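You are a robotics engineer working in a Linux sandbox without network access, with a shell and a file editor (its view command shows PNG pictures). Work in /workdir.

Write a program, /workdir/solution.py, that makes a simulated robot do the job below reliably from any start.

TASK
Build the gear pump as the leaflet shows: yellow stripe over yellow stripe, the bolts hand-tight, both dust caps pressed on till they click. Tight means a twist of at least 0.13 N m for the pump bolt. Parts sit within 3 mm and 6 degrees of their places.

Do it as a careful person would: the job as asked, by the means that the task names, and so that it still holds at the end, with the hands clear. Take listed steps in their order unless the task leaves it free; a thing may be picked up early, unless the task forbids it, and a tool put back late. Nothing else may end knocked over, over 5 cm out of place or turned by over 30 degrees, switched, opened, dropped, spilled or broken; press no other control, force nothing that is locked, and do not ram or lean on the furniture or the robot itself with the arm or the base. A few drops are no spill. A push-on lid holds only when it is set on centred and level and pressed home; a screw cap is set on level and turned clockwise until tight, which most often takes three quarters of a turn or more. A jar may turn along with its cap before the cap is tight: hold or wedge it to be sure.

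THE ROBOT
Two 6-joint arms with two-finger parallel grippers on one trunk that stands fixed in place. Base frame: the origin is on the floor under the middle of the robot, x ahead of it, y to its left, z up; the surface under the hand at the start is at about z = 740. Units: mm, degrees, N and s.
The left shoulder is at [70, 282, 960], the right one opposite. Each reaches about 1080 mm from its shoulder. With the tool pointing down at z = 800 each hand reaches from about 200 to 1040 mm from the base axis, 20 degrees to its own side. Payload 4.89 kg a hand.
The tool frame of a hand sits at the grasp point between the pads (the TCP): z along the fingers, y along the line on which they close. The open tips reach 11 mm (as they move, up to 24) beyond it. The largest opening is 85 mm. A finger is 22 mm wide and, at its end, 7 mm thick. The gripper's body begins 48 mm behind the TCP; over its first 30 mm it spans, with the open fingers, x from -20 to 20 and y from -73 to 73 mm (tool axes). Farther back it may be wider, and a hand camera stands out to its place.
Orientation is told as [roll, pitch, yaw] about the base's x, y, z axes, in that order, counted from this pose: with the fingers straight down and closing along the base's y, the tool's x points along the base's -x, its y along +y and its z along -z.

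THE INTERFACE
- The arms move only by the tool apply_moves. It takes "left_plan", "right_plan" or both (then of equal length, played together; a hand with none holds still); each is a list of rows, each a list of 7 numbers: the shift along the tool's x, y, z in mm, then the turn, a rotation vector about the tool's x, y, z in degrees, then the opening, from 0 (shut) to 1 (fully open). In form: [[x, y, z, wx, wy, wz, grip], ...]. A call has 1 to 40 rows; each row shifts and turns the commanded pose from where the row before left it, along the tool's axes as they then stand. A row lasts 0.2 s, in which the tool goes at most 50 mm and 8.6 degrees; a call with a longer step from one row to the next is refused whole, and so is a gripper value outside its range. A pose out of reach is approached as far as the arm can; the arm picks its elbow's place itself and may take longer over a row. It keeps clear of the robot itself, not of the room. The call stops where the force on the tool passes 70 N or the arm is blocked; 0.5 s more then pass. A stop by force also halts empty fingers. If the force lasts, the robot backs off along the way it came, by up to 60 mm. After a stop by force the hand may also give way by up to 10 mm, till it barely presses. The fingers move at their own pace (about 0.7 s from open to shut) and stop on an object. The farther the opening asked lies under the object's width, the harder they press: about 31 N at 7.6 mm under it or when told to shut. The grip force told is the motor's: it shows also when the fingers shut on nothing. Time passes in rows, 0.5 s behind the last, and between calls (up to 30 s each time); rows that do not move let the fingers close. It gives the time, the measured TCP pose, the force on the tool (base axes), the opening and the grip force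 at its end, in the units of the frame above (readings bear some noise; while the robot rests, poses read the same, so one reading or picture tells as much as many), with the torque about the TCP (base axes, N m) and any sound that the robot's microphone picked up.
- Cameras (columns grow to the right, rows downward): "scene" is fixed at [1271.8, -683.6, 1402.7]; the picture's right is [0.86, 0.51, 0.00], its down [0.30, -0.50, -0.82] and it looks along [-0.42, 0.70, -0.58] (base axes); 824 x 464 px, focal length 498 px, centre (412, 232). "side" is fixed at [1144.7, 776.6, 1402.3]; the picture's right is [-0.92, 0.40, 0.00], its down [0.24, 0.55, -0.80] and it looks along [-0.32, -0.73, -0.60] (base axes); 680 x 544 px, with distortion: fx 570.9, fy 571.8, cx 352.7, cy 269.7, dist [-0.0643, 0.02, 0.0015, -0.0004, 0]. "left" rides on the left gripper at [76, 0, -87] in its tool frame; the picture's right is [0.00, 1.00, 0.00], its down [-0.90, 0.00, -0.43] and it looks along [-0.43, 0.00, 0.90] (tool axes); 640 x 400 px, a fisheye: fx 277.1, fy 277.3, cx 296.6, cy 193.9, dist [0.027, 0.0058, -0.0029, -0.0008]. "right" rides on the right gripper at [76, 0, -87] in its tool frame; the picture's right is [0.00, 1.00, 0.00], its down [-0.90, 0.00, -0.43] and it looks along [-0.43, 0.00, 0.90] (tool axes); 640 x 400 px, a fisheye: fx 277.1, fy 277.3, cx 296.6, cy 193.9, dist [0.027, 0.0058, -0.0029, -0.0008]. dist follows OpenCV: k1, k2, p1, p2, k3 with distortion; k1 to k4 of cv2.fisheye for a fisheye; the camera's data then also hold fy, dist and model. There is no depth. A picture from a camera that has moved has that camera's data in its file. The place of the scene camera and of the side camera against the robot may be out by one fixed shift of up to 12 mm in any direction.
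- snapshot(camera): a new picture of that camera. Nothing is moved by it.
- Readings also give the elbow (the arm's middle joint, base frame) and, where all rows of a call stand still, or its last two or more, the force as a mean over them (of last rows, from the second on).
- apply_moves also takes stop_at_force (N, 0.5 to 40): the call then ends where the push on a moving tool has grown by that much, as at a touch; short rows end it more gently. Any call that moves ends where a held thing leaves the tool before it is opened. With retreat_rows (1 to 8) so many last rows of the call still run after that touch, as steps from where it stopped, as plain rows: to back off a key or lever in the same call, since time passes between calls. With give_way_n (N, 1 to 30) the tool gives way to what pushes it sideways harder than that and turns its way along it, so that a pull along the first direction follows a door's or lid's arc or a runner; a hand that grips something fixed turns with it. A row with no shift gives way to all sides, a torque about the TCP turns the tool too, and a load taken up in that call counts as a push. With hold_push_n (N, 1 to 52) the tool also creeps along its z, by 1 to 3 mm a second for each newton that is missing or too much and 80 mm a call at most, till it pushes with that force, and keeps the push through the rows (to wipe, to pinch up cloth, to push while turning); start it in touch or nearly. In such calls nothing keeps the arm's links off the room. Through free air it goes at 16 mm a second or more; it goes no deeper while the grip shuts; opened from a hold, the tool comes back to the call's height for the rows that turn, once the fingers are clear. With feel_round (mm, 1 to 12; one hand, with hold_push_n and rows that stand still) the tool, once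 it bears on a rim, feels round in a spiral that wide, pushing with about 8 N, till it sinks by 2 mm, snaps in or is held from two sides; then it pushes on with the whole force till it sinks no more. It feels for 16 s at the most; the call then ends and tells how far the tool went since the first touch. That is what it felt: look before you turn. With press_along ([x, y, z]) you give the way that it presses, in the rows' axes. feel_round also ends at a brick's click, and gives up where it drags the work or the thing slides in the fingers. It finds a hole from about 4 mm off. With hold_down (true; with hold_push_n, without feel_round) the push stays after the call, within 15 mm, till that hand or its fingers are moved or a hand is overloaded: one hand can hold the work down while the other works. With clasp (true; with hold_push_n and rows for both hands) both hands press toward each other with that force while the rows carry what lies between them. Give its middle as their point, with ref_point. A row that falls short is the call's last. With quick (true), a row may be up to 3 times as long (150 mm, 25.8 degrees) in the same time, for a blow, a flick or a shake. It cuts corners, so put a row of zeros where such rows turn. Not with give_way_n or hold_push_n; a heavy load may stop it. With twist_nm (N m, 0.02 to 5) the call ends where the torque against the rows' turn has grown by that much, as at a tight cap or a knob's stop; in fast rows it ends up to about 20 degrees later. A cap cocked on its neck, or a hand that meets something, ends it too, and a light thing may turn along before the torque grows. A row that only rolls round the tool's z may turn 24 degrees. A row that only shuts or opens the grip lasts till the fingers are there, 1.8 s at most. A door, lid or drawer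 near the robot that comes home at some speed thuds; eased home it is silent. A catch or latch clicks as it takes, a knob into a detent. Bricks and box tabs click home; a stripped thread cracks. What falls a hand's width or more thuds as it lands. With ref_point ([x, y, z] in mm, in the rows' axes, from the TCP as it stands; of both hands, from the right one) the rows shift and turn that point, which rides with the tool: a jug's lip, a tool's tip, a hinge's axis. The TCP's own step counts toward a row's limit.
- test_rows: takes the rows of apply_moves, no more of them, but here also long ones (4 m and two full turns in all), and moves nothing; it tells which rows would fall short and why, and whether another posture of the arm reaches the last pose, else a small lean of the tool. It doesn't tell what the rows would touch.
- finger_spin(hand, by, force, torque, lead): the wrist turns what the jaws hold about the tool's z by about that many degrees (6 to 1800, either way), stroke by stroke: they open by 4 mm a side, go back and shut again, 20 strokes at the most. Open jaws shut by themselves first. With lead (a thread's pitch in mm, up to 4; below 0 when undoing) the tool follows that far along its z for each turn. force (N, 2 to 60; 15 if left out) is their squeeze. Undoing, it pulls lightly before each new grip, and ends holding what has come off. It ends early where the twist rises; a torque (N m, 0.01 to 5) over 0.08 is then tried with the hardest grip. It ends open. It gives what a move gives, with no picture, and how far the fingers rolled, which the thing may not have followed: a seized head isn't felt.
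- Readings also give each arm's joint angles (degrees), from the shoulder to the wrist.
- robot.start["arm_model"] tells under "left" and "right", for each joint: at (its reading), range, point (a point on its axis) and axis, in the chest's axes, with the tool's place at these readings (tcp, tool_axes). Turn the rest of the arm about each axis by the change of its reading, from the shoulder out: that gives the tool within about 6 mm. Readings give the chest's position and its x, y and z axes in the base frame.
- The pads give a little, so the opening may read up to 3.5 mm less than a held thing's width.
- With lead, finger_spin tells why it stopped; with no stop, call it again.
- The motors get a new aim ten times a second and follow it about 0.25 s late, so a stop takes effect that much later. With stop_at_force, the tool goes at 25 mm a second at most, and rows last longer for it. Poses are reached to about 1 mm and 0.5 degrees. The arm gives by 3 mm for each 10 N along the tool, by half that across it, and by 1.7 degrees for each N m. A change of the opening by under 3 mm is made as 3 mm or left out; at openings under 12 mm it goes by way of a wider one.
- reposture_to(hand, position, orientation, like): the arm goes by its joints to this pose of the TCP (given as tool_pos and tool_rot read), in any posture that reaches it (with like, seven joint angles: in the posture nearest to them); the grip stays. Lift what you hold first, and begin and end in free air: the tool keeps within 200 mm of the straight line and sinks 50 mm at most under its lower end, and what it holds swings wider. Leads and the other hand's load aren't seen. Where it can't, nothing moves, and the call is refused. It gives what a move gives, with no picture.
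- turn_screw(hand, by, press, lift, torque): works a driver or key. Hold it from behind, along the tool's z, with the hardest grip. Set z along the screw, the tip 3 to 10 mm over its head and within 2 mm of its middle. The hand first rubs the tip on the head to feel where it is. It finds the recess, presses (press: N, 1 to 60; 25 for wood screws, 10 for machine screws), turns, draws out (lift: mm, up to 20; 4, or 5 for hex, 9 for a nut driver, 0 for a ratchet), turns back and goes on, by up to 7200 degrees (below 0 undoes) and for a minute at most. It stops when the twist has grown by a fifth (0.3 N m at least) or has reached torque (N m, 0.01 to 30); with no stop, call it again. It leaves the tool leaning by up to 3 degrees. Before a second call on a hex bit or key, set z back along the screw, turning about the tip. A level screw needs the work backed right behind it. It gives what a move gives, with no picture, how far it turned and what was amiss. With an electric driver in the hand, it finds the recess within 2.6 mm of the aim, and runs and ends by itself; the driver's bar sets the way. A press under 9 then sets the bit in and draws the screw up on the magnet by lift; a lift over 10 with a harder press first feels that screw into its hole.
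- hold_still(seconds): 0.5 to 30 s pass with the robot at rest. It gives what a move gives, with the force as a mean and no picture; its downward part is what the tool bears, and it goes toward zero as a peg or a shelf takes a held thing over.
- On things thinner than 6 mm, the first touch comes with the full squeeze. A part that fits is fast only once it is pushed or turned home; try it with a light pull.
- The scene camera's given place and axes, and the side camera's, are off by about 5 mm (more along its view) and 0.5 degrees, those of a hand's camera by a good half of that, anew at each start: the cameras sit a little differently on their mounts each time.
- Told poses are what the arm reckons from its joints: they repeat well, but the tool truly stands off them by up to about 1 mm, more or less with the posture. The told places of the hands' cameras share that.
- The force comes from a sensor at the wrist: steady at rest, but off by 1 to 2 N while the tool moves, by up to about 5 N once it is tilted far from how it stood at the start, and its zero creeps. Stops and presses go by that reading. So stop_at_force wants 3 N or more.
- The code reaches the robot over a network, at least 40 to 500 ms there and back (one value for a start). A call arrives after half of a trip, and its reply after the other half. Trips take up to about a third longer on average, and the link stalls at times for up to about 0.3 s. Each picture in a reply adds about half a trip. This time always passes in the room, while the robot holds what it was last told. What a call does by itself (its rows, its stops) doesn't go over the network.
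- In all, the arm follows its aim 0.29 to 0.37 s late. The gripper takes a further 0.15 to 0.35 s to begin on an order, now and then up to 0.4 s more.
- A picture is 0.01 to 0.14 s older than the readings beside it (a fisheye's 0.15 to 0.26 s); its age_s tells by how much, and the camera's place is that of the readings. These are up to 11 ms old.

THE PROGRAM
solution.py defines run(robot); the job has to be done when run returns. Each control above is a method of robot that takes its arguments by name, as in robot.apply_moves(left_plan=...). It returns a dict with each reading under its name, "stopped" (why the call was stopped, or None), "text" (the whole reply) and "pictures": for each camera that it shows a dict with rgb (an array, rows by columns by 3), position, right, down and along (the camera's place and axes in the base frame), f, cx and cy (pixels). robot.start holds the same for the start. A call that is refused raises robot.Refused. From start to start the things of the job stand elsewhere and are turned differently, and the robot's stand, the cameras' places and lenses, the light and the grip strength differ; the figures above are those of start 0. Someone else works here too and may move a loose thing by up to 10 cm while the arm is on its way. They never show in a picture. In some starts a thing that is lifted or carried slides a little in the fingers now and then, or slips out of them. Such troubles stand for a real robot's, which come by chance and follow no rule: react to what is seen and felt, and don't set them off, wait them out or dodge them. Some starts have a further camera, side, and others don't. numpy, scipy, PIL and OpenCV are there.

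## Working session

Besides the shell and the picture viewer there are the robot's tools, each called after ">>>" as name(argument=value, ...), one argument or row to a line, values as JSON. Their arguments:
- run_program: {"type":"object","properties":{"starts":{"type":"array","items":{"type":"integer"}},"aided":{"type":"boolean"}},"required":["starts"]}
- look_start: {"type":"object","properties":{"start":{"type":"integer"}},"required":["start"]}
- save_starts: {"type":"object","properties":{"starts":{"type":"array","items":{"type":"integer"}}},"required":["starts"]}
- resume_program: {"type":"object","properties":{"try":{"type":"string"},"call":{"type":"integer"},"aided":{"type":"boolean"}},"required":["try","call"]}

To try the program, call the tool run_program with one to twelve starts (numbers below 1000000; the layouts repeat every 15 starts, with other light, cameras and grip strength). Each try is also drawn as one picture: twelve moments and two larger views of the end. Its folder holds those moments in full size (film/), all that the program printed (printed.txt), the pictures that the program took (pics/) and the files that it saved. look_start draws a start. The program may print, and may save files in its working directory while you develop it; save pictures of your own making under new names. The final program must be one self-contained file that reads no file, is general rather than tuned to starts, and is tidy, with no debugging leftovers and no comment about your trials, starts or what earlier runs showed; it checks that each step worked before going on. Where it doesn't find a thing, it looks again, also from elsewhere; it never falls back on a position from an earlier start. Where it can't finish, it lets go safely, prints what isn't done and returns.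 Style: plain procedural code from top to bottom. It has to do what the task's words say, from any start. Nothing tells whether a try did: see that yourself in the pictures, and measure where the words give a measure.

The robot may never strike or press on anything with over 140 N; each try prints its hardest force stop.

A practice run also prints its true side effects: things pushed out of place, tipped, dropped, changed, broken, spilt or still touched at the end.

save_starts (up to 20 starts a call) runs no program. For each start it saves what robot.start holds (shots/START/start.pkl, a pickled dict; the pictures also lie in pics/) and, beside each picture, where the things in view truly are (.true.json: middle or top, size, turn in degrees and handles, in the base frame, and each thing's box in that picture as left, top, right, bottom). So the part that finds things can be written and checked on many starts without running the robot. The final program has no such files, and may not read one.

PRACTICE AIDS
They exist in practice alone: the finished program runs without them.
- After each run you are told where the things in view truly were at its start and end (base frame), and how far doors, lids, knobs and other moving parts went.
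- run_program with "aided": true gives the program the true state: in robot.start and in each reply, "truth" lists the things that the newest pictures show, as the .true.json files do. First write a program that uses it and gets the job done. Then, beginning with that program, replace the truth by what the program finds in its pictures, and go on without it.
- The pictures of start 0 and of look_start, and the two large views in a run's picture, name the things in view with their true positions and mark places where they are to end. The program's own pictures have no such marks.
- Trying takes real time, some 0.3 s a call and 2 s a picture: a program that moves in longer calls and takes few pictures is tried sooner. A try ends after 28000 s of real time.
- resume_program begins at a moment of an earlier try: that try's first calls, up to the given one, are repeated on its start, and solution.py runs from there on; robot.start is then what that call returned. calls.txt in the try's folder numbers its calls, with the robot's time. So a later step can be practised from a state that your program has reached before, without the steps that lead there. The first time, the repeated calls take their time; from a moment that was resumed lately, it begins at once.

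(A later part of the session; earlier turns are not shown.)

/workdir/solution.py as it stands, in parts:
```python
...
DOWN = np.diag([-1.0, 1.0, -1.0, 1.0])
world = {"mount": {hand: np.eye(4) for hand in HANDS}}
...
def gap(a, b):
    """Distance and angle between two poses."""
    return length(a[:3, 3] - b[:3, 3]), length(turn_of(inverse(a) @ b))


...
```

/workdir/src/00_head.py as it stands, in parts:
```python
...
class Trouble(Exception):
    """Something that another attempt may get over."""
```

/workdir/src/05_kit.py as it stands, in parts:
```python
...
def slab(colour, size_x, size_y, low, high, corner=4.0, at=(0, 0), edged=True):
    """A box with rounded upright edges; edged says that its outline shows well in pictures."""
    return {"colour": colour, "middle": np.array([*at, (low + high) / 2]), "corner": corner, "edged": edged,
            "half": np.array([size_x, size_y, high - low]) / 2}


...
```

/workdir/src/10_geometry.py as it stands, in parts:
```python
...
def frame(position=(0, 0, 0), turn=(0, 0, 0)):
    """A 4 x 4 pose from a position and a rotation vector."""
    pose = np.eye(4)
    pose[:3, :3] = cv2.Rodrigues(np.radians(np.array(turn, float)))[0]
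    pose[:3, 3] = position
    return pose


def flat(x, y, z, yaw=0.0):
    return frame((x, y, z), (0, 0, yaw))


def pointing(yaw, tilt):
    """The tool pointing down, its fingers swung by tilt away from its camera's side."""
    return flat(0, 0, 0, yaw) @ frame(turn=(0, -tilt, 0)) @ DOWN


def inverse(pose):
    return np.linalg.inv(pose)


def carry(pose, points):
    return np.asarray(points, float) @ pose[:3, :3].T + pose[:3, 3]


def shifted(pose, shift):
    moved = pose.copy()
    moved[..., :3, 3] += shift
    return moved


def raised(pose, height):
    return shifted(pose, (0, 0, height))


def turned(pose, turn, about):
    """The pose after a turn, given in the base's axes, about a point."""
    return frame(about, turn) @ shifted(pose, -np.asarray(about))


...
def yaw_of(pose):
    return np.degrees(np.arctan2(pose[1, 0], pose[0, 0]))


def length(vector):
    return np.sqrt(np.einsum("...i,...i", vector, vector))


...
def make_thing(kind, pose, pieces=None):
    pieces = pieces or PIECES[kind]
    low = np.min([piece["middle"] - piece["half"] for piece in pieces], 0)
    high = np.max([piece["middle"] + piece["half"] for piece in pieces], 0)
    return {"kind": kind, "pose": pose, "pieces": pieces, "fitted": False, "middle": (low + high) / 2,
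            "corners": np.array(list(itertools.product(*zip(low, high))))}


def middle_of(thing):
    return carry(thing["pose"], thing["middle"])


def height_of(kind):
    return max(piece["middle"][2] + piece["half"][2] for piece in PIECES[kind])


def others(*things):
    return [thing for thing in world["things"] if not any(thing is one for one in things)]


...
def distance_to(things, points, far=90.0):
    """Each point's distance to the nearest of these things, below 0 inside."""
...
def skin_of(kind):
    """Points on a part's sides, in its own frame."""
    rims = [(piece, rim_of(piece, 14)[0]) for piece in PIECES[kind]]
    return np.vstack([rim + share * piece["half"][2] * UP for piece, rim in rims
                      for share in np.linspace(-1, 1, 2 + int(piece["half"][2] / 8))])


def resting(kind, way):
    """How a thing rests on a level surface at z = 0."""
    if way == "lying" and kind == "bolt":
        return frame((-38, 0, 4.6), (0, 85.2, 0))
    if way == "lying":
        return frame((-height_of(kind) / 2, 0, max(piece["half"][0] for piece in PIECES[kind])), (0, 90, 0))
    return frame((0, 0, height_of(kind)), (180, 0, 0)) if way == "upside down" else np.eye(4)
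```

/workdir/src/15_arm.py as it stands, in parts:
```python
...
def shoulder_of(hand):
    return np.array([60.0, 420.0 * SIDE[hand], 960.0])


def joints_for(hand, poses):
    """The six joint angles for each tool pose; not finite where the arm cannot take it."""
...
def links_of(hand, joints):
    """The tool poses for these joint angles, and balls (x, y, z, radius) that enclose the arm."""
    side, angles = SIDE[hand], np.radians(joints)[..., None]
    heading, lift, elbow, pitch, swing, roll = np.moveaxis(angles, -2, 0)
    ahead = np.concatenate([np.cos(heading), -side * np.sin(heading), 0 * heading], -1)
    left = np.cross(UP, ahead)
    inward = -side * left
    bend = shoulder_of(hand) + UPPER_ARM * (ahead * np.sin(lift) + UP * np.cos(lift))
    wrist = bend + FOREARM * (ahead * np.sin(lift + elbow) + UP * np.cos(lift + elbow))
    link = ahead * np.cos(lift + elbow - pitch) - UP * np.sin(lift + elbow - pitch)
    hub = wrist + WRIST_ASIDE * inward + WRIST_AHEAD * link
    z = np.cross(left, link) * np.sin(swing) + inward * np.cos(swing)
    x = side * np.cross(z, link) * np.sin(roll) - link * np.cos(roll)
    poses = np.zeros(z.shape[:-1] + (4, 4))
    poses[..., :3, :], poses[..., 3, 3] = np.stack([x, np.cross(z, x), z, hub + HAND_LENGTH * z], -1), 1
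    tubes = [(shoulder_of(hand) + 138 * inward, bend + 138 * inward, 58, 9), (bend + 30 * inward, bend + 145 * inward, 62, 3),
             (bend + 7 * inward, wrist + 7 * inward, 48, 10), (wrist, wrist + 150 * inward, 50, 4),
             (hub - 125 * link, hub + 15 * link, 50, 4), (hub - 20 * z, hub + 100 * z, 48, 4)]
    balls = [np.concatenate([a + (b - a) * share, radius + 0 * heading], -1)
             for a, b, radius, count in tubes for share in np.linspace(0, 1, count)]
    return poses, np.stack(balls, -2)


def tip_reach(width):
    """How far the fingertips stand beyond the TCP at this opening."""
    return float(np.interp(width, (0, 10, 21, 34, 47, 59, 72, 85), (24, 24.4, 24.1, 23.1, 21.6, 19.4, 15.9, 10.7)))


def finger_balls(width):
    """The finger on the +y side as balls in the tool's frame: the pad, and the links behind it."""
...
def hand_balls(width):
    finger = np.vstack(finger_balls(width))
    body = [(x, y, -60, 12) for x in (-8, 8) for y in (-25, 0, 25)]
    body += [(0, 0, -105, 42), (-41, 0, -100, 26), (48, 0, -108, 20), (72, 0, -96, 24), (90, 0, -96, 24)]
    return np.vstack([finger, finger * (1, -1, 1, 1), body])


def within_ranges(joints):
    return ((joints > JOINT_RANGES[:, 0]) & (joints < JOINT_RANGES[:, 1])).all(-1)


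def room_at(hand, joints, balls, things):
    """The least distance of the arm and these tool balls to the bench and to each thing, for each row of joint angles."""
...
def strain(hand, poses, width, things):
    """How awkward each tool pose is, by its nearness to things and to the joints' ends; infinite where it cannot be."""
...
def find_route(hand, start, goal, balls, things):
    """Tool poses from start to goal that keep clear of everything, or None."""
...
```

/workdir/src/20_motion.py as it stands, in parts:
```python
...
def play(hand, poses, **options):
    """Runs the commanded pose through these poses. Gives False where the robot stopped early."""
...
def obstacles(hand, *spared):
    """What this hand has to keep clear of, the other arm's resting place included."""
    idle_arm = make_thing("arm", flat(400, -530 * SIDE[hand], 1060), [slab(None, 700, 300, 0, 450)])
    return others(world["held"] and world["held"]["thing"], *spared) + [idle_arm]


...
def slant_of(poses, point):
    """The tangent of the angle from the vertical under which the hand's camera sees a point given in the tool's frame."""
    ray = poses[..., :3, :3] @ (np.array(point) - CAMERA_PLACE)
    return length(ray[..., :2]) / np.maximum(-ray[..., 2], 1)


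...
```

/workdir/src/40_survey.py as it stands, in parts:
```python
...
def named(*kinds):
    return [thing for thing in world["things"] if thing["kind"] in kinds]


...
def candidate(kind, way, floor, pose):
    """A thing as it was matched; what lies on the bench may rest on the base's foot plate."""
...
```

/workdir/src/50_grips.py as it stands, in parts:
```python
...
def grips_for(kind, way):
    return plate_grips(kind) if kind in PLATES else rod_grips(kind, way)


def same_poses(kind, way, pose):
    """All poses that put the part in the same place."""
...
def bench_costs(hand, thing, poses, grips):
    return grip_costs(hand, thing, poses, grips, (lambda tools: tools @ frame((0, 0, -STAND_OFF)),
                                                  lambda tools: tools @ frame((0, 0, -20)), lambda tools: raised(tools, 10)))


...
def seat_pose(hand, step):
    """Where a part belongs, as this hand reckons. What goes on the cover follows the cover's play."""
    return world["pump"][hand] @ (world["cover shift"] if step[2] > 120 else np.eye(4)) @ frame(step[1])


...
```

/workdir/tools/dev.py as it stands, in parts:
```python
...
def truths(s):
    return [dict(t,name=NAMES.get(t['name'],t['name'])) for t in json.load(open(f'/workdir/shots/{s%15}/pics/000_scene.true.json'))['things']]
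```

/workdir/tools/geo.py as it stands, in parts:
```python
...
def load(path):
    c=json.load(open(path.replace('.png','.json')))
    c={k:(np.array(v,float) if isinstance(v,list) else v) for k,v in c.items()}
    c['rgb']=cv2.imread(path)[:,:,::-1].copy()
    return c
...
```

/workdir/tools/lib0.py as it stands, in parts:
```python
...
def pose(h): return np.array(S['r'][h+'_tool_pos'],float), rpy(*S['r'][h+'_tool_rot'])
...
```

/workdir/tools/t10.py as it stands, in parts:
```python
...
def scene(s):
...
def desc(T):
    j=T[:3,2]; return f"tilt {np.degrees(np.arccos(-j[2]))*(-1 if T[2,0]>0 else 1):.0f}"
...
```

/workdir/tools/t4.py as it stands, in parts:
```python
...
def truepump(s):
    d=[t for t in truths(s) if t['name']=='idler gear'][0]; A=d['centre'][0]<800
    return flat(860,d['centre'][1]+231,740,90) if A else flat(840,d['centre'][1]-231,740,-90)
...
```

```bash
cd /workdir && cat > tools/t11.py <<'E'
from t10 import *
from collections import Counter
def why(th):
    grips=grips_for(th['kind'],th['way']); starts=same_poses(th['kind'],th['way'],th['pose']); C=Counter(); best=[]
    for h in SIDE:
        things=obstacles(h,th)
        for g in grips:
            for T in starts@g['tool']:
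                Ts=np.array([T,T@frame((0,0,-20)),T@frame((0,0,-55)),raised(T,10)]); j=joints_for(h,Ts)
                if not np.isfinite(j[0]).all(): C['reach']+=1; continue
                if not within_ranges(j).all():
                    k=np.argmin(within_ranges(j)); C['joint%s@%d'%(np.nonzero(~((j[k]>JOINT_RANGES[:,0])&(j[k]<JOINT_RANGES[:,1])))[0][0],k)]+=1; continue
                r=room_at(h,j,hand_balls(g['open']),things); a,b=np.unravel_index(np.argmin(r),r.shape)
                best.append((round(r.min(),1),h[0],desc(T),g['width'],(['bench']+[t['kind'] for t in things])[a],int(b)))
    return dict(C),sorted(best,reverse=True)[:4]
for s in map(int,sys.argv[1:]):
    scene(s)
    for step in STEPS:
        loose=[t for t in named(step[0]) if not t['fitted']]
        th=loose[0]; grips=grips_for(th['kind'],th['way']); starts=same_poses(th['kind'],th['way'],th['pose'])
        c=min(bench_costs(h,th,starts,grips).min() for h in SIDE)
        if c>4: print(s,th['kind'],middle_of(th),round(yaw_of(th['pose']@frame(turn=(0,-90,0))) if th['way']=='lying' else yaw_of(th['pose'])),'pump',carry(inverse(world['pump']['left']),middle_of(th)),round(c,1),*why(th))
        th.update(pose=seat_pose('left',step),fitted=True,way='upright')
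E
python3 tools/t11.py 0 1 2 3 4 5 6 7 8 9 10 11 12 13 14 | sed 's/np.float64//g'
```

```text
0 bolt [968.48  57.13 747.78] -81 pump [  57.13 -108.48    7.78] inf {'joint2@0': 2, 'reach': 56} [((-28.7), 'l', 'tilt 55', 10, 'leaflet', 0), ((-28.7), 'l', 'tilt -55', 10, 'leaflet', 0), ((-32.1), 'l', 'tilt 25', 76, 'housing', 3), ((-34.8), 'l', 'tilt -25', 76, 'cover', 1)]
1 housing [1087.  161.  751.] -118 pump [ 161. -227.   11.] inf {'reach': 628, 'joint2@0': 4} [((-8.8), 'l', 'tilt 52', 22.3, 'leaflet', 0), ((-8.8), 'l', 'tilt 52', 22.3, 'leaflet', 0), ((-8.8), 'l', 'tilt -52', 22.3, 'leaflet', 0), ((-8.8), 'l', 'tilt -52', 22.3, 'leaflet', 0)]
1 bushing [971. -20. 750.] 151 pump [ -20. -111.   10.] 6.3 {'joint5@0': 30, 'joint2@0': 4, 'reach': 1136} [((1.2), 'r', 'tilt 28', 20, 'housing', 0), ((-1.5), 'r', 'tilt 28', 20, 'housing', 0), ((-1.5), 'r', 'tilt -28', 20, 'housing', 0), ((-2.8), 'r', 'tilt 28', 20, 'housing', 0)]
1 bolt [793.5  -45.63 747.78] 90 pump [-45.63  66.5    7.78] inf {'reach': 28, 'joint2@1': 2} [((-2.5), 'r', 'tilt 25', 76, 'tall rack', 0), ((-2.5), 'l', 'tilt 25', 76, 'tall rack', 0), ((-2.6), 'r', 'tilt -25', 76, 'cover', 0), ((-2.6), 'l', 'tilt -25', 76, 'cover', 0)]
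1 bolt [998.37  41.96 747.78] 18 pump [  41.96 -138.37    7.78] 4.9 {'reach': 64, 'joint5@0': 2} [((0.5), 'l', 'tilt -55', 76, 'leaflet', 3), ((-11.1), 'l', 'tilt 45', 76, 'leaflet', 3), ((-11.1), 'l', 'tilt -45', 76, 'leaflet', 3), ((-23.9), 'l', 'tilt 55', 76, 'bench', 0)]
2 bolt [ 938.06 -143.62  747.78] 117 pump [43.62 98.06  7.78] inf {'reach': 46, 'joint2@2': 2} [((-13.3), 'r', 'tilt 15', 10, 'cover', 1), ((-13.3), 'r', 'tilt -15', 10, 'cover', 1), ((-16.5), 'r', 'tilt 25', 76, 'cover', 1), ((-16.5), 'r', 'tilt -25', 76, 'cover', 1)]
2 bolt [870.37   1.5  747.78] 0 pump [-101.5    30.37    7.78] inf {'joint1@2': 2, 'reach': 40, 'joint2@1': 2} [((-11.1), 'r', 'tilt -55', 10, 'housing', 3), ((-11.1), 'l', 'tilt -55', 10, 'housing', 0), ((-15.2), 'l', 'tilt 25', 76, 'tall rack', 0), ((-15.2), 'l', 'tilt -25', 76, 'tall rack', 0)]
3 bushing [1103. -200.  750.] 123 pump [-300. -243.   10.] inf {'reach': 1402, 'joint2@0': 6, 'joint5@0': 8} [((-22.8), 'r', 'tilt 52', 20, 'clutter', 3), ((-35.4), 'r', 'tilt 60', 20, 'clutter', 3), ((-35.9), 'r', 'tilt 52', 20, 'clutter', 3), ((-36.3), 'r', 'tilt 44', 20, 'clutter', 3)]
3 bolt [747.13 203.   747.78] 180 pump [103.   112.87   7.78] inf {'reach': 18, 'joint5@0': 10, 'joint1@1': 1, 'joint2@2': 2} [((-0.3), 'r', 'tilt 15', 10, 'low rack', 0), ((-0.3), 'r', 'tilt -55', 76, 'low rack', 3), ((-0.3), 'r', 'tilt -15', 10, 'low rack', 0), ((-0.3), 'l', 'tilt 15', 10, 'low rack', 0)]
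4 bolt [985.5   29.37 747.78] 90 pump [-29.37 145.5    7.78] inf {'reach': 62} [((-1.2), 'l', 'tilt -25', 76, 'cover', 2), ((-23.7), 'r', 'tilt -35', 76, 'cover', 2), ((-23.7), 'l', 'tilt -35', 76, 'cover', 2), ((-31.2), 'l', 'tilt 25', 76, 'housing', 3)]
5 bolt [1012.13   80.48  747.78] 171 pump [ 19.52 172.13   7.78] inf {'reach': 66, 'joint5@0': 5} [((-32.1), 'l', 'tilt 30', 10, 'housing', 1), ((-33.5), 'l', 'tilt 38', 10, 'cover', 2), ((-33.6), 'l', 'tilt 45', 10, 'drive gear', 2), ((-45.5), 'l', 'tilt 52', 10, 'cover', 0)]
9 wear plate [ 836. -232.  753.] 94 pump [-282.   24.   13.] inf {'reach': 208} [((-0.3), 'r', 'tilt -10', 58, 'tall rack', 0), ((-0.3), 'r', 'tilt -10', 58, 'tall rack', 0), ((-0.3), 'r', 'tilt -10', 58, 'drive gear', 0), ((-0.3), 'r', 'tilt -10', 58, 'drive gear', 0)]
11 bolt [719.54 168.13 747.78] -108 pump [168.13 140.46   7.78] inf {'reach': 18, 'joint2@1': 1, 'joint5@0': 5} [((-1.5), 'l', 'tilt 38', 10, 'low rack', 0), ((-1.5), 'l', 'tilt -38', 10, 'low rack', 0), ((-1.6), 'l', 'tilt 30', 10, 'low rack', 0), ((-1.6), 'l', 'tilt -30', 10, 'low rack', 0)]
13 bolt [925.37 125.5  747.78] 0 pump [-25.5   85.37   7.78] inf {'joint5@0': 1, 'joint2@0': 2, 'reach': 54} [((-11.3), 'l', 'tilt -35', 76, 'base', 0), ((-16.0), 'l', 'tilt 25', 76, 'housing', 0), ((-16.0), 'l', 'tilt -25', 76, 'housing', 0), ((-24.5), 'l', 'tilt 55', 76, 'tall rack', 2)]
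14 bolt [1006.13   29.54  747.78] -162 pump [  29.54 -146.13    7.78] inf {'reach': 56, 'joint2@0': 2, 'joint5@0': 4} [((-33.5), 'r', 'tilt 38', 10, 'cover', 2), ((-35.4), 'l', 'tilt 38', 10, 'leaflet', 3), ((-35.4), 'l', 'tilt -38', 10, 'leaflet', 3), ((-39.4), 'r', 'tilt 45', 10, 'cover', 0)]
```

```bash
cd /workdir
python3 - <<'E'
p='src/15_arm.py'; s=open(p).read()
a=s.index('    tubes = ['); b=s.index('    balls = [np.concatenate')
s=s[:a]+'''    tubes = [(shoulder_of(hand) + 138 * inward, bend + 138 * inward, 54, 12), (bend + 27 * inward, bend + 147 * inward, 58, 5),
             (bend + 7 * inward, wrist + 7 * inward, 42, 14), (wrist - 20 * inward, wrist + 120 * inward, 44, 5),
             (hub - 110 * link, hub + 10 * link, 44, 5), (hub - 20 * z, hub + 100 * z, 44, 5)]
'''+s[b:]
open(p,'w').write(s)
E
cat > src/50_grips.py <<'E'


# ---------------------------------------------------------------- grips

STAND_OFF = 55.0


def tips_at(place, tilt, low, width, lead=None):
    """The tool pose whose tilted fingertips reach down to low over a place, their middle lead ahead of it."""
    lead = np.clip(tilt / 5, -11, 11) if lead is None else lead
    middle = (lead * np.cos(np.radians(tilt)), 0, low + 11 * abs(np.sin(np.radians(tilt))))
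    return place @ shifted(pointing(0, tilt), middle) @ frame((0, 0, -tip_reach(width)))


def make_grip(place, tilt, low, width, spare, cost=0.0, final=True):
    """A grip in the part's frame; final says that it is fit for putting the part into the pump."""
    return {"tool": tips_at(place, tilt, low, width), "width": width, "open": width + spare, "release": width + spare,
            "final": final, "cost": cost + 0.5 * (tilt / 45) ** 2 + 1.5 * (spare < 8)}


def both_ways(*tilts):
    return sorted({sign * tilt for tilt in tilts for sign in (1, -1)})


def plate_grips(kind):
    """Across the plate; and, only to fetch it from afar, by the housing's end wall or by a port of the cover."""
    width, low = HOLDS[kind]
    grips = [make_grip(flat(x, 0, 0, yaw), tilt, low, width, spare, (x / 20) ** 2, abs(x) < 20) for spare in (9, 5)
             for yaw in (0, 180) for x in (0, -13, 13, -30, 30) for tilt in both_ways(0, 10, 20, 28, 36, 45, 55)]
    if kind == "housing":
        grips += [make_grip(flat(x, 0, 0, yaw), tilt, 13, 22.3, 9, 3.0, False)
                  for x in (-42.8, 42.8) for yaw in (90, 270) for tilt in both_ways(30, 36, 42, 47, 52)]
    for port in PIECES[kind][2:]:
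        for yaw, tilt in itertools.product(range(0, 360, 15), both_ways(20, 33, 44, 54)):
            grip = make_grip(flat(*port["middle"][:2], 0, yaw), tilt, 29.5, 2 * port["corner"], 9, 2.0, False)
            if distance_to([make_thing(kind, np.eye(4))], carry(grip["tool"], hand_balls(grip["open"])[:, :3])).min() > 1.2:
                grips.append(grip)
    return grips


def lying_grips(kind):
    """Leaning along a lying part. To fetch a bolt, also lower on its shank, rolled round it, or by its two ends."""
    bench, height, grips = inverse(resting(kind, "lying")), height_of(kind), []
    radius = max(piece["half"][0] for piece in PIECES[kind])
    for lean, (yaw, sign) in itertools.product((-55, -45, -30, -15, 0, 15, 30, 38, 45, 52, 60), ((0, -1), (180, 1))):
        cost = ((lean - 50) / 40) ** 2 if lean > 0 else 1.0
        if kind != "bolt":
            station = height / 2 - {"dowel": 13, "idler gear": 7, "drive gear": 7}.get(kind, 4)
            grips.append(make_grip(bench @ flat(station, 0, 0, yaw), sign * lean, max(radius - 7, 1.5), HOLDS[kind][0], 14, cost))
            continue
        station = np.interp(lean, (30, 45, 60), (10, 5.5, -5.5))
        for back, roll, spare in itertools.product((0, 10, 22), (0, -13, 13), (12, 7)):
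            low = 1.5 + (12 + spare / 2) * abs(np.sin(np.radians(roll)))
            if back < 15 or not roll:
                place = frame(turn=(0, 0, roll)) @ bench @ flat(station - back, 0, 0, yaw)
                grip = make_grip(place, sign * lean, low, 10, spare, cost + back / 10 + abs(roll) / 10, lean >= 0 and not roll and back < 15)
                grips.append(dict(grip, release=28))
    if kind == "bolt":
        grips += [make_grip(bench @ flat(0, 0, 0, yaw), tilt, 1.5, 76, 9, 3.0, False)
                  for yaw in (90, 270) for tilt in both_ways(0, 12, 22, 30, 38, 46, 55)]
    return grips


def grips_for(kind, way):
    if kind in PLATES or way == "lying":
        return plate_grips(kind) if kind in PLATES else lying_grips(kind)
    width, low = HOLDS[kind]
    return [make_grip(np.eye(4), tilt, low, width, spare) for spare in (12, 7) for tilt in both_ways(0, 10, 20, 28, 36, 44, 52, 60)]


def same_poses(kind, way, pose):
    """All poses that put the part in the same place."""
    if way == "upright" and kind not in PLATES:
        return np.array([pose @ flat(0, 0, 0, yaw) for yaw in np.arange(0, 360, 7.5)])
    if kind in ("wear plate", "housing", "bushing", "dowel"):
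        return np.array([pose, turned(pose, 180 * UP, carry(pose, height_of(kind) / 2 * UP))])
    return pose[None]


def tool_costs(hand, tools, widths, things, clearings):
    """The strain of an array of tool poses, with one width for each column, and of the poses by which they are left."""
    costs = np.full(tools.shape[:2], np.inf)
    for width in set(widths):
        which = np.equal(widths, width)
        poses = tools[:, which].reshape(-1, 4, 4)
        cost = strain(hand, poses, width, things)
        for clearing in clearings:
            able = np.isfinite(cost)
            cost[able] += 0.3 * strain(hand, clearing(poses[able]), width, things)
        costs[:, which] = cost.reshape(len(tools), -1)
    return costs


def bench_costs(hand, poses, grips, things):
    """For each pose of a loose part and each grip, the cost of picking it up or setting it down so."""
    tools = poses[:, None] @ np.array([grip["tool"] for grip in grips])
    clearings = [lambda tool: tool @ frame((0, 0, -STAND_OFF)), lambda tool: tool @ frame((0, 0, -20)), lambda tool: raised(tool, 8)]
    return (tool_costs(hand, tools, [grip["open"] for grip in grips], things, clearings)
            + np.minimum(0.2 * slant_of(tools, (0, 0, 20)) ** 2, 2) + [grip["cost"] for grip in grips])


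def release_lift(step, grip):
    """How far over its seat a part is let go, so that the fingertips stay clear of what is built."""
    deck = max((thing["pose"] @ frame(thing["pieces"][0]["middle"]))[2, 3] + thing["pieces"][0]["half"][2]
               for thing in named("base", *PLATES) if thing["fitted"] or thing["kind"] == "base")
    lift = deck + 2 - carry(grip["tool"], finger_balls(grip["width"])[0][:, :3])[:, 2].min() - BENCH - step[1][2]
    return lift if lift > 3 else 0.0


def seat_pose(hand, step):
    """Where a part belongs, as this hand reckons. What goes on the cover follows the cover's play."""
    return world["pump"][hand] @ (world["cover shift"] if step[2] > 120 else np.eye(4)) @ frame(step[1])


def pump_costs(hand, step, grips, things):
    """For each grip the best pose of the part in the pump, and the cost of putting it there."""
    seats, rise = same_poses(step[0], "upright", seat_pose(hand, step)), step[2] - step[1][2]
    lifts = np.array([release_lift(step, grip) for grip in grips])
    fit = (lifts < rise - 5) & [grip["final"] for grip in grips]
    costs = np.full((len(seats), len(grips)), np.inf)
    if fit.any():
        tools = seats[:, None] @ np.array([grip["tool"] for grip in grips])[fit]
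        widths = np.array([grip["release"] for grip in grips])[fit]
        costs[:, fit] = tool_costs(hand, shifted(tools, lifts[fit, None] * UP), widths, things, [lambda tool: raised(tool, 15)])
        costs[:, fit] += 0.3 * tool_costs(hand, raised(tools, rise + 12), widths, things, [])
    return seats[costs.argmin(0)], costs.min(0)


# ---------------------------------------------------------------- planning a move

def pick_options(thing, spared=(), added=()):
    """The ways to pick a part up, the best first. Those like one that failed count for less."""
    grips, poses, options = grips_for(thing["kind"], thing["way"]), same_poses(thing["kind"], thing["way"], thing["pose"]), []
    tools = poses[:, None] @ np.array([grip["tool"] for grip in grips])
    for hand in SIDE:
        costs = bench_costs(hand, poses, grips, obstacles(hand, thing, *spared) + list(added))
        for tool in thing.get("failed", []):
            costs += 1.5 * (gap(tools.reshape(-1, 4, 4), tool)[1] < 15).reshape(costs.shape)
        options += [{"hand": hand, "grip": grip, "from": poses[column.argmin()], "cost": column.min() + 0.2 * (hand != world["busy"])}
                    for grip, column in zip(grips, costs.T) if np.isfinite(column.min())]
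    return sorted(options, key=lambda option: option["cost"])


def least_cost(options):
    return min([np.inf] + [option["cost"] for option in options])


def finished_pump():
    return make_thing("pump", world["pump"]["left"], [slab(None, 108, 58, 42, 139)])


def free_spots(thing, count):
    """Places on the mat with room for this part, spread over the reach of both hands."""
    places = np.array([(x, y, BENCH + 8) for x in range(620, 921, 25) for y in range(-450, 451, 25)], float)
    room = distance_to(others(thing), places, 150.0) - length(thing["corners"] - thing["middle"]).max()
    places, room = places[room > min(40, room.max() - 10)], room[room > min(40, room.max() - 10)]
    chosen = [np.argmax(room)]
    while len(chosen) < min(count, len(places)):
        chosen.append(np.argmax(length(places[:, None] - places[chosen]).min(1) + 0.5 * room))
    return places[chosen, :2]


def direct_plans(thing, step, options):
    """The options that lead straight into the pump."""
    plans = []
    for hand in SIDE:
        own = [option for option in options if option["hand"] == hand]
        if own:
            seats, costs = pump_costs(hand, step, [option["grip"] for option in own], obstacles(hand, thing))
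            plans += [dict(option, to=seat, way=None, cost=option["cost"] + cost) for option, seat, cost in zip(own, seats, costs)]
    return [plan for plan in plans if np.isfinite(plan["cost"])]


def bench_plans(thing, options):
    """The options that lead to a place on the bench from which a good grip leads on into the pump."""
    kind, step = thing["kind"], next(step for step in world["steps"] if step[0] == thing["kind"])
    way = "upright" if "cap" in kind or kind == "bushing" else "lying" if kind in ("bolt", "dowel") else thing["way"]
    yaws = range(0, 360, 30) if kind in PLATES or way == "lying" else [0]
    rests = [flat(x, y, BENCH, yaw) @ resting(kind, way) for x, y in free_spots(thing, 10) for yaw in yaws]
    poses = np.concatenate([same_poses(kind, way, rest)[::2 if len(yaws) == 1 else 1] for rest in rests])
    grips, onward, plans = grips_for(kind, way), np.full(len(rests), 30.0), []
    for hand in SIDE:
        lasts = pump_costs(hand, step, grips, obstacles(hand, thing))[1]
        best = np.argsort(lasts + [grip["cost"] for grip in grips])[:8]
        costs = bench_costs(hand, poses, [grips[index] for index in best], obstacles(hand, thing) + [finished_pump()])
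        onward = np.minimum(onward, (costs + lasts[best]).reshape(len(rests), -1).min(1))
    for hand in SIDE:
        own = [option for option in options if option["hand"] == hand][:8]
        if own:
            costs = bench_costs(hand, poses, [dict(option["grip"], cost=0) for option in own], obstacles(hand, thing))
            costs += np.repeat(onward, len(poses) // len(rests))[:, None]
            plans += [dict(option, to=poses[column.argmin()], way=way, cost=option["cost"] + column.min() + 1.5)
                      for option, column in zip(own, costs.T)]
    return [plan for plan in plans if np.isfinite(plan["cost"])]


def loose(*kinds):
    return [thing for thing in named(*kinds) if not thing["fitted"]]


def plan_move(thing, step):
    """The part to move next and how, so that this one gets into the pump or, with no step, to a handier place."""
    options = pick_options(thing)
    if least_cost(options) > 9:
        for other in sorted(loose(*COUNTS), key=lambda other: length(middle_of(other) - middle_of(thing)))[1:5]:
            if least_cost(pick_options(thing, [other])) < min(least_cost(options) - 3, 20):
                plans = bench_plans(other, pick_options(other))
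                if plans:
                    return other, min(plans, key=lambda plan: plan["cost"])
    plans = direct_plans(thing, step, options) if step else []
    if least_cost(plans) > least_cost(options) + 4 and thing["floor"] < BENCH + 45:
        plans += bench_plans(thing, options)
    if not plans:
        raise Trouble("no grip on the " + thing["kind"])
    return thing, min(plans, key=lambda plan: plan["cost"])


def gets_out_of_reach(thing):
    """Whether a part is hard to get at once the pump stands, and easier now."""
    spared = loose(*COUNTS)
    later = least_cost(pick_options(thing, spared, [finished_pump()]))
    return later > 5 and least_cost(pick_options(thing, spared)) < later - 2
E
cat > tools/t10.py <<'E'
from t4 import *
def scene(s):
    world.update(pickle.load(open(f'data/map{s}.pkl','rb'))); P=truepump(s)
    keep=[t for t in world['things'] if t['kind'] in('leaflet','leaflet foot','clutter','bolt')]
    T=[make_thing('base',P),make_thing('tall rack',P@flat(-213,110,0)),make_thing('low rack',P@flat(200,90,0))]; world['things']=keep+T
    for t in truths(s):
        k=t['name']
        if k in COUNTS and k!='bolt':
            T.append(candidate(k,'upright',740+SHELVES.get(k,0),flat(*t['centre'][:2],740+SHELVES.get(k,0),t['yaw'])))
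            if k=='wear plate': T.append(make_thing('plate stand',flat(*t['centre'][:2],740,t['yaw'])))
    world['things']=keep+T; world['pump']={h:P for h in SIDE}; world['cover shift']=np.eye(4); world['steps']=list(STEPS)
    world['aim']={h:flat(600,520*SIDE[h],1090)@DOWN for h in SIDE}
def desc(T):
    j=T[:3,2]; return f"tilt {np.degrees(np.arccos(-j[2]))*(-1 if T[2,0]>0 else 1):.0f}"
def sim(th0,step):
    o=''
    try:
      for k in range(5):
        t1=time.time(); th,p=plan_move(th0,step); g=p['grip']; h=p['hand']
        o+=(' ['+th['kind']+']' if th is not th0 else '')+f" {h[0]}{desc(p['from']@g['tool'])[4:]}/{p['cost']:.1f}"+('>' if p['way'] else '')+(f'({time.time()-t1:.0f}s)' if time.time()-t1>3.5 else '')
        a=p['from']@g['tool']@frame((0,0,-55)); r=find_route(h,world['aim'][h],a,hand_balls(g['open']),obstacles(h))
        if r is None: o+=' NOROUTE1'
        b=raised(p['to'],25 if p['way'] else step[2]-step[1][2]+10)@g['tool']
        sk=carry(inverse(g['tool']),skin_of(th['kind'])); balls=np.vstack([hand_balls(g['width']),np.c_[sk,0*sk[:,0]]])
        st=raised(p['from']@g['tool'],35)
        if not np.isfinite(joints_for(h,st)).all(): st=a
        r=find_route(h,st,b,balls,obstacles(h,th))
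        if r is None: o+=' NOROUTE2'
        world['aim'][h]=raised(b,20) if np.isfinite(joints_for(h,raised(b,20))).all() else b
        if p['way']: th.update(pose=p['to'],way=p['way'],floor=740)
        if th is th0 and (not p['way'] or not step): break
    except Trouble as e: o+=' TROUBLE '+str(e)
    return o
if __name__=='__main__':
  for s in map(int,sys.argv[1:]):
    scene(s); out=[]; t0=time.time()
    for th in loose(*COUNTS):
        if th['floor']==740 and gets_out_of_reach(th): out.append('EARLY '+th['kind']+sim(th,None))
    for step in STEPS:
        th=min(loose(step[0]),key=lambda t:least_cost(pick_options(t)))
        o=step[0]+sim(th,step); world['steps'].pop(0)
        th.update(pose=seat_pose('left',step),fitted=True,way='upright')
        if any(k in o for k in('>','NO','TROU','(')) or float(o.split('/')[-1])>5: out.append(o)
        if step[0]=='bolt': th['pose']=raised(th['pose'],-6)
    print(s,f'{time.time()-t0:.0f}s','; '.join(out),flush=True)
E
(python3 tools/t10.py 0 1 2 3 4 5 6 7 > /tmp/a.txt 2>&1 &) ; python3 tools/t10.py 8 9 10 11 12 13 14 > /tmp/b.txt 2>&1; sleep 45; cat /tmp/a.txt /tmp/b.txt
```

```text
0 39s bolt l -15/5.4> l -52/2.6; bolt l -47/7.2> l -45/1.6
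1 44s EARLY bolt r -32/5.3>; EARLY bushing r -36/4.5>; housing TROUBLE no grip on the housing; bolt l -55/9.4> l -38/1.6
2 47s bolt r -33/6.7> r -45/1.4; bolt l 13/9.9> l -38/2.6
3 37s housing l -36/7.5> l 10/1.7; bushing TROUBLE no grip on the bushing; bolt l -15/5.2> l -38/2.5; bolt l -15/5.8> l -38/2.7; bolt l -13/8.7> l -38/1.6
4 35s cover r -33/5.5> r -20/1.2; bolt l -32/6.8> l -52/2.2
5 41s EARLY bolt l -40/5.2>; bolt l 0/7.6> l -52/2.2
6 39s housing r -52/7.4> r -20/1.6; bolt l -15/5.3> l -52/2.6
8 40s EARLY housing r -36/7.1>; bolt r 15/6.4> r -30/2.8; bolt l 30/6.8> l -45/1.8
9 39s wear plate [drive gear] r -10/2.6> r -45/3.7; bolt l -15/4.2> l -38/1.4; bolt l -15/4.7> l -38/1.6
10 41s bolt r -30/4.7> r -45/1.5; bolt r -33/7.2> l -52/2.2
11 34s EARLY cover l -44/5.9>; housing l -30/7.3> l -20/1.8
12 32s cover l -20/5.3> l -20/1.2; bolt l -30/5.7> l -52/2.6
13 49s EARLY bolt l -15/4.1>; cover r -33/5.3> l -10/1.1
14 28s cover l -28/3.6> l -20/1.3; bolt TROUBLE no grip on the bolt
```

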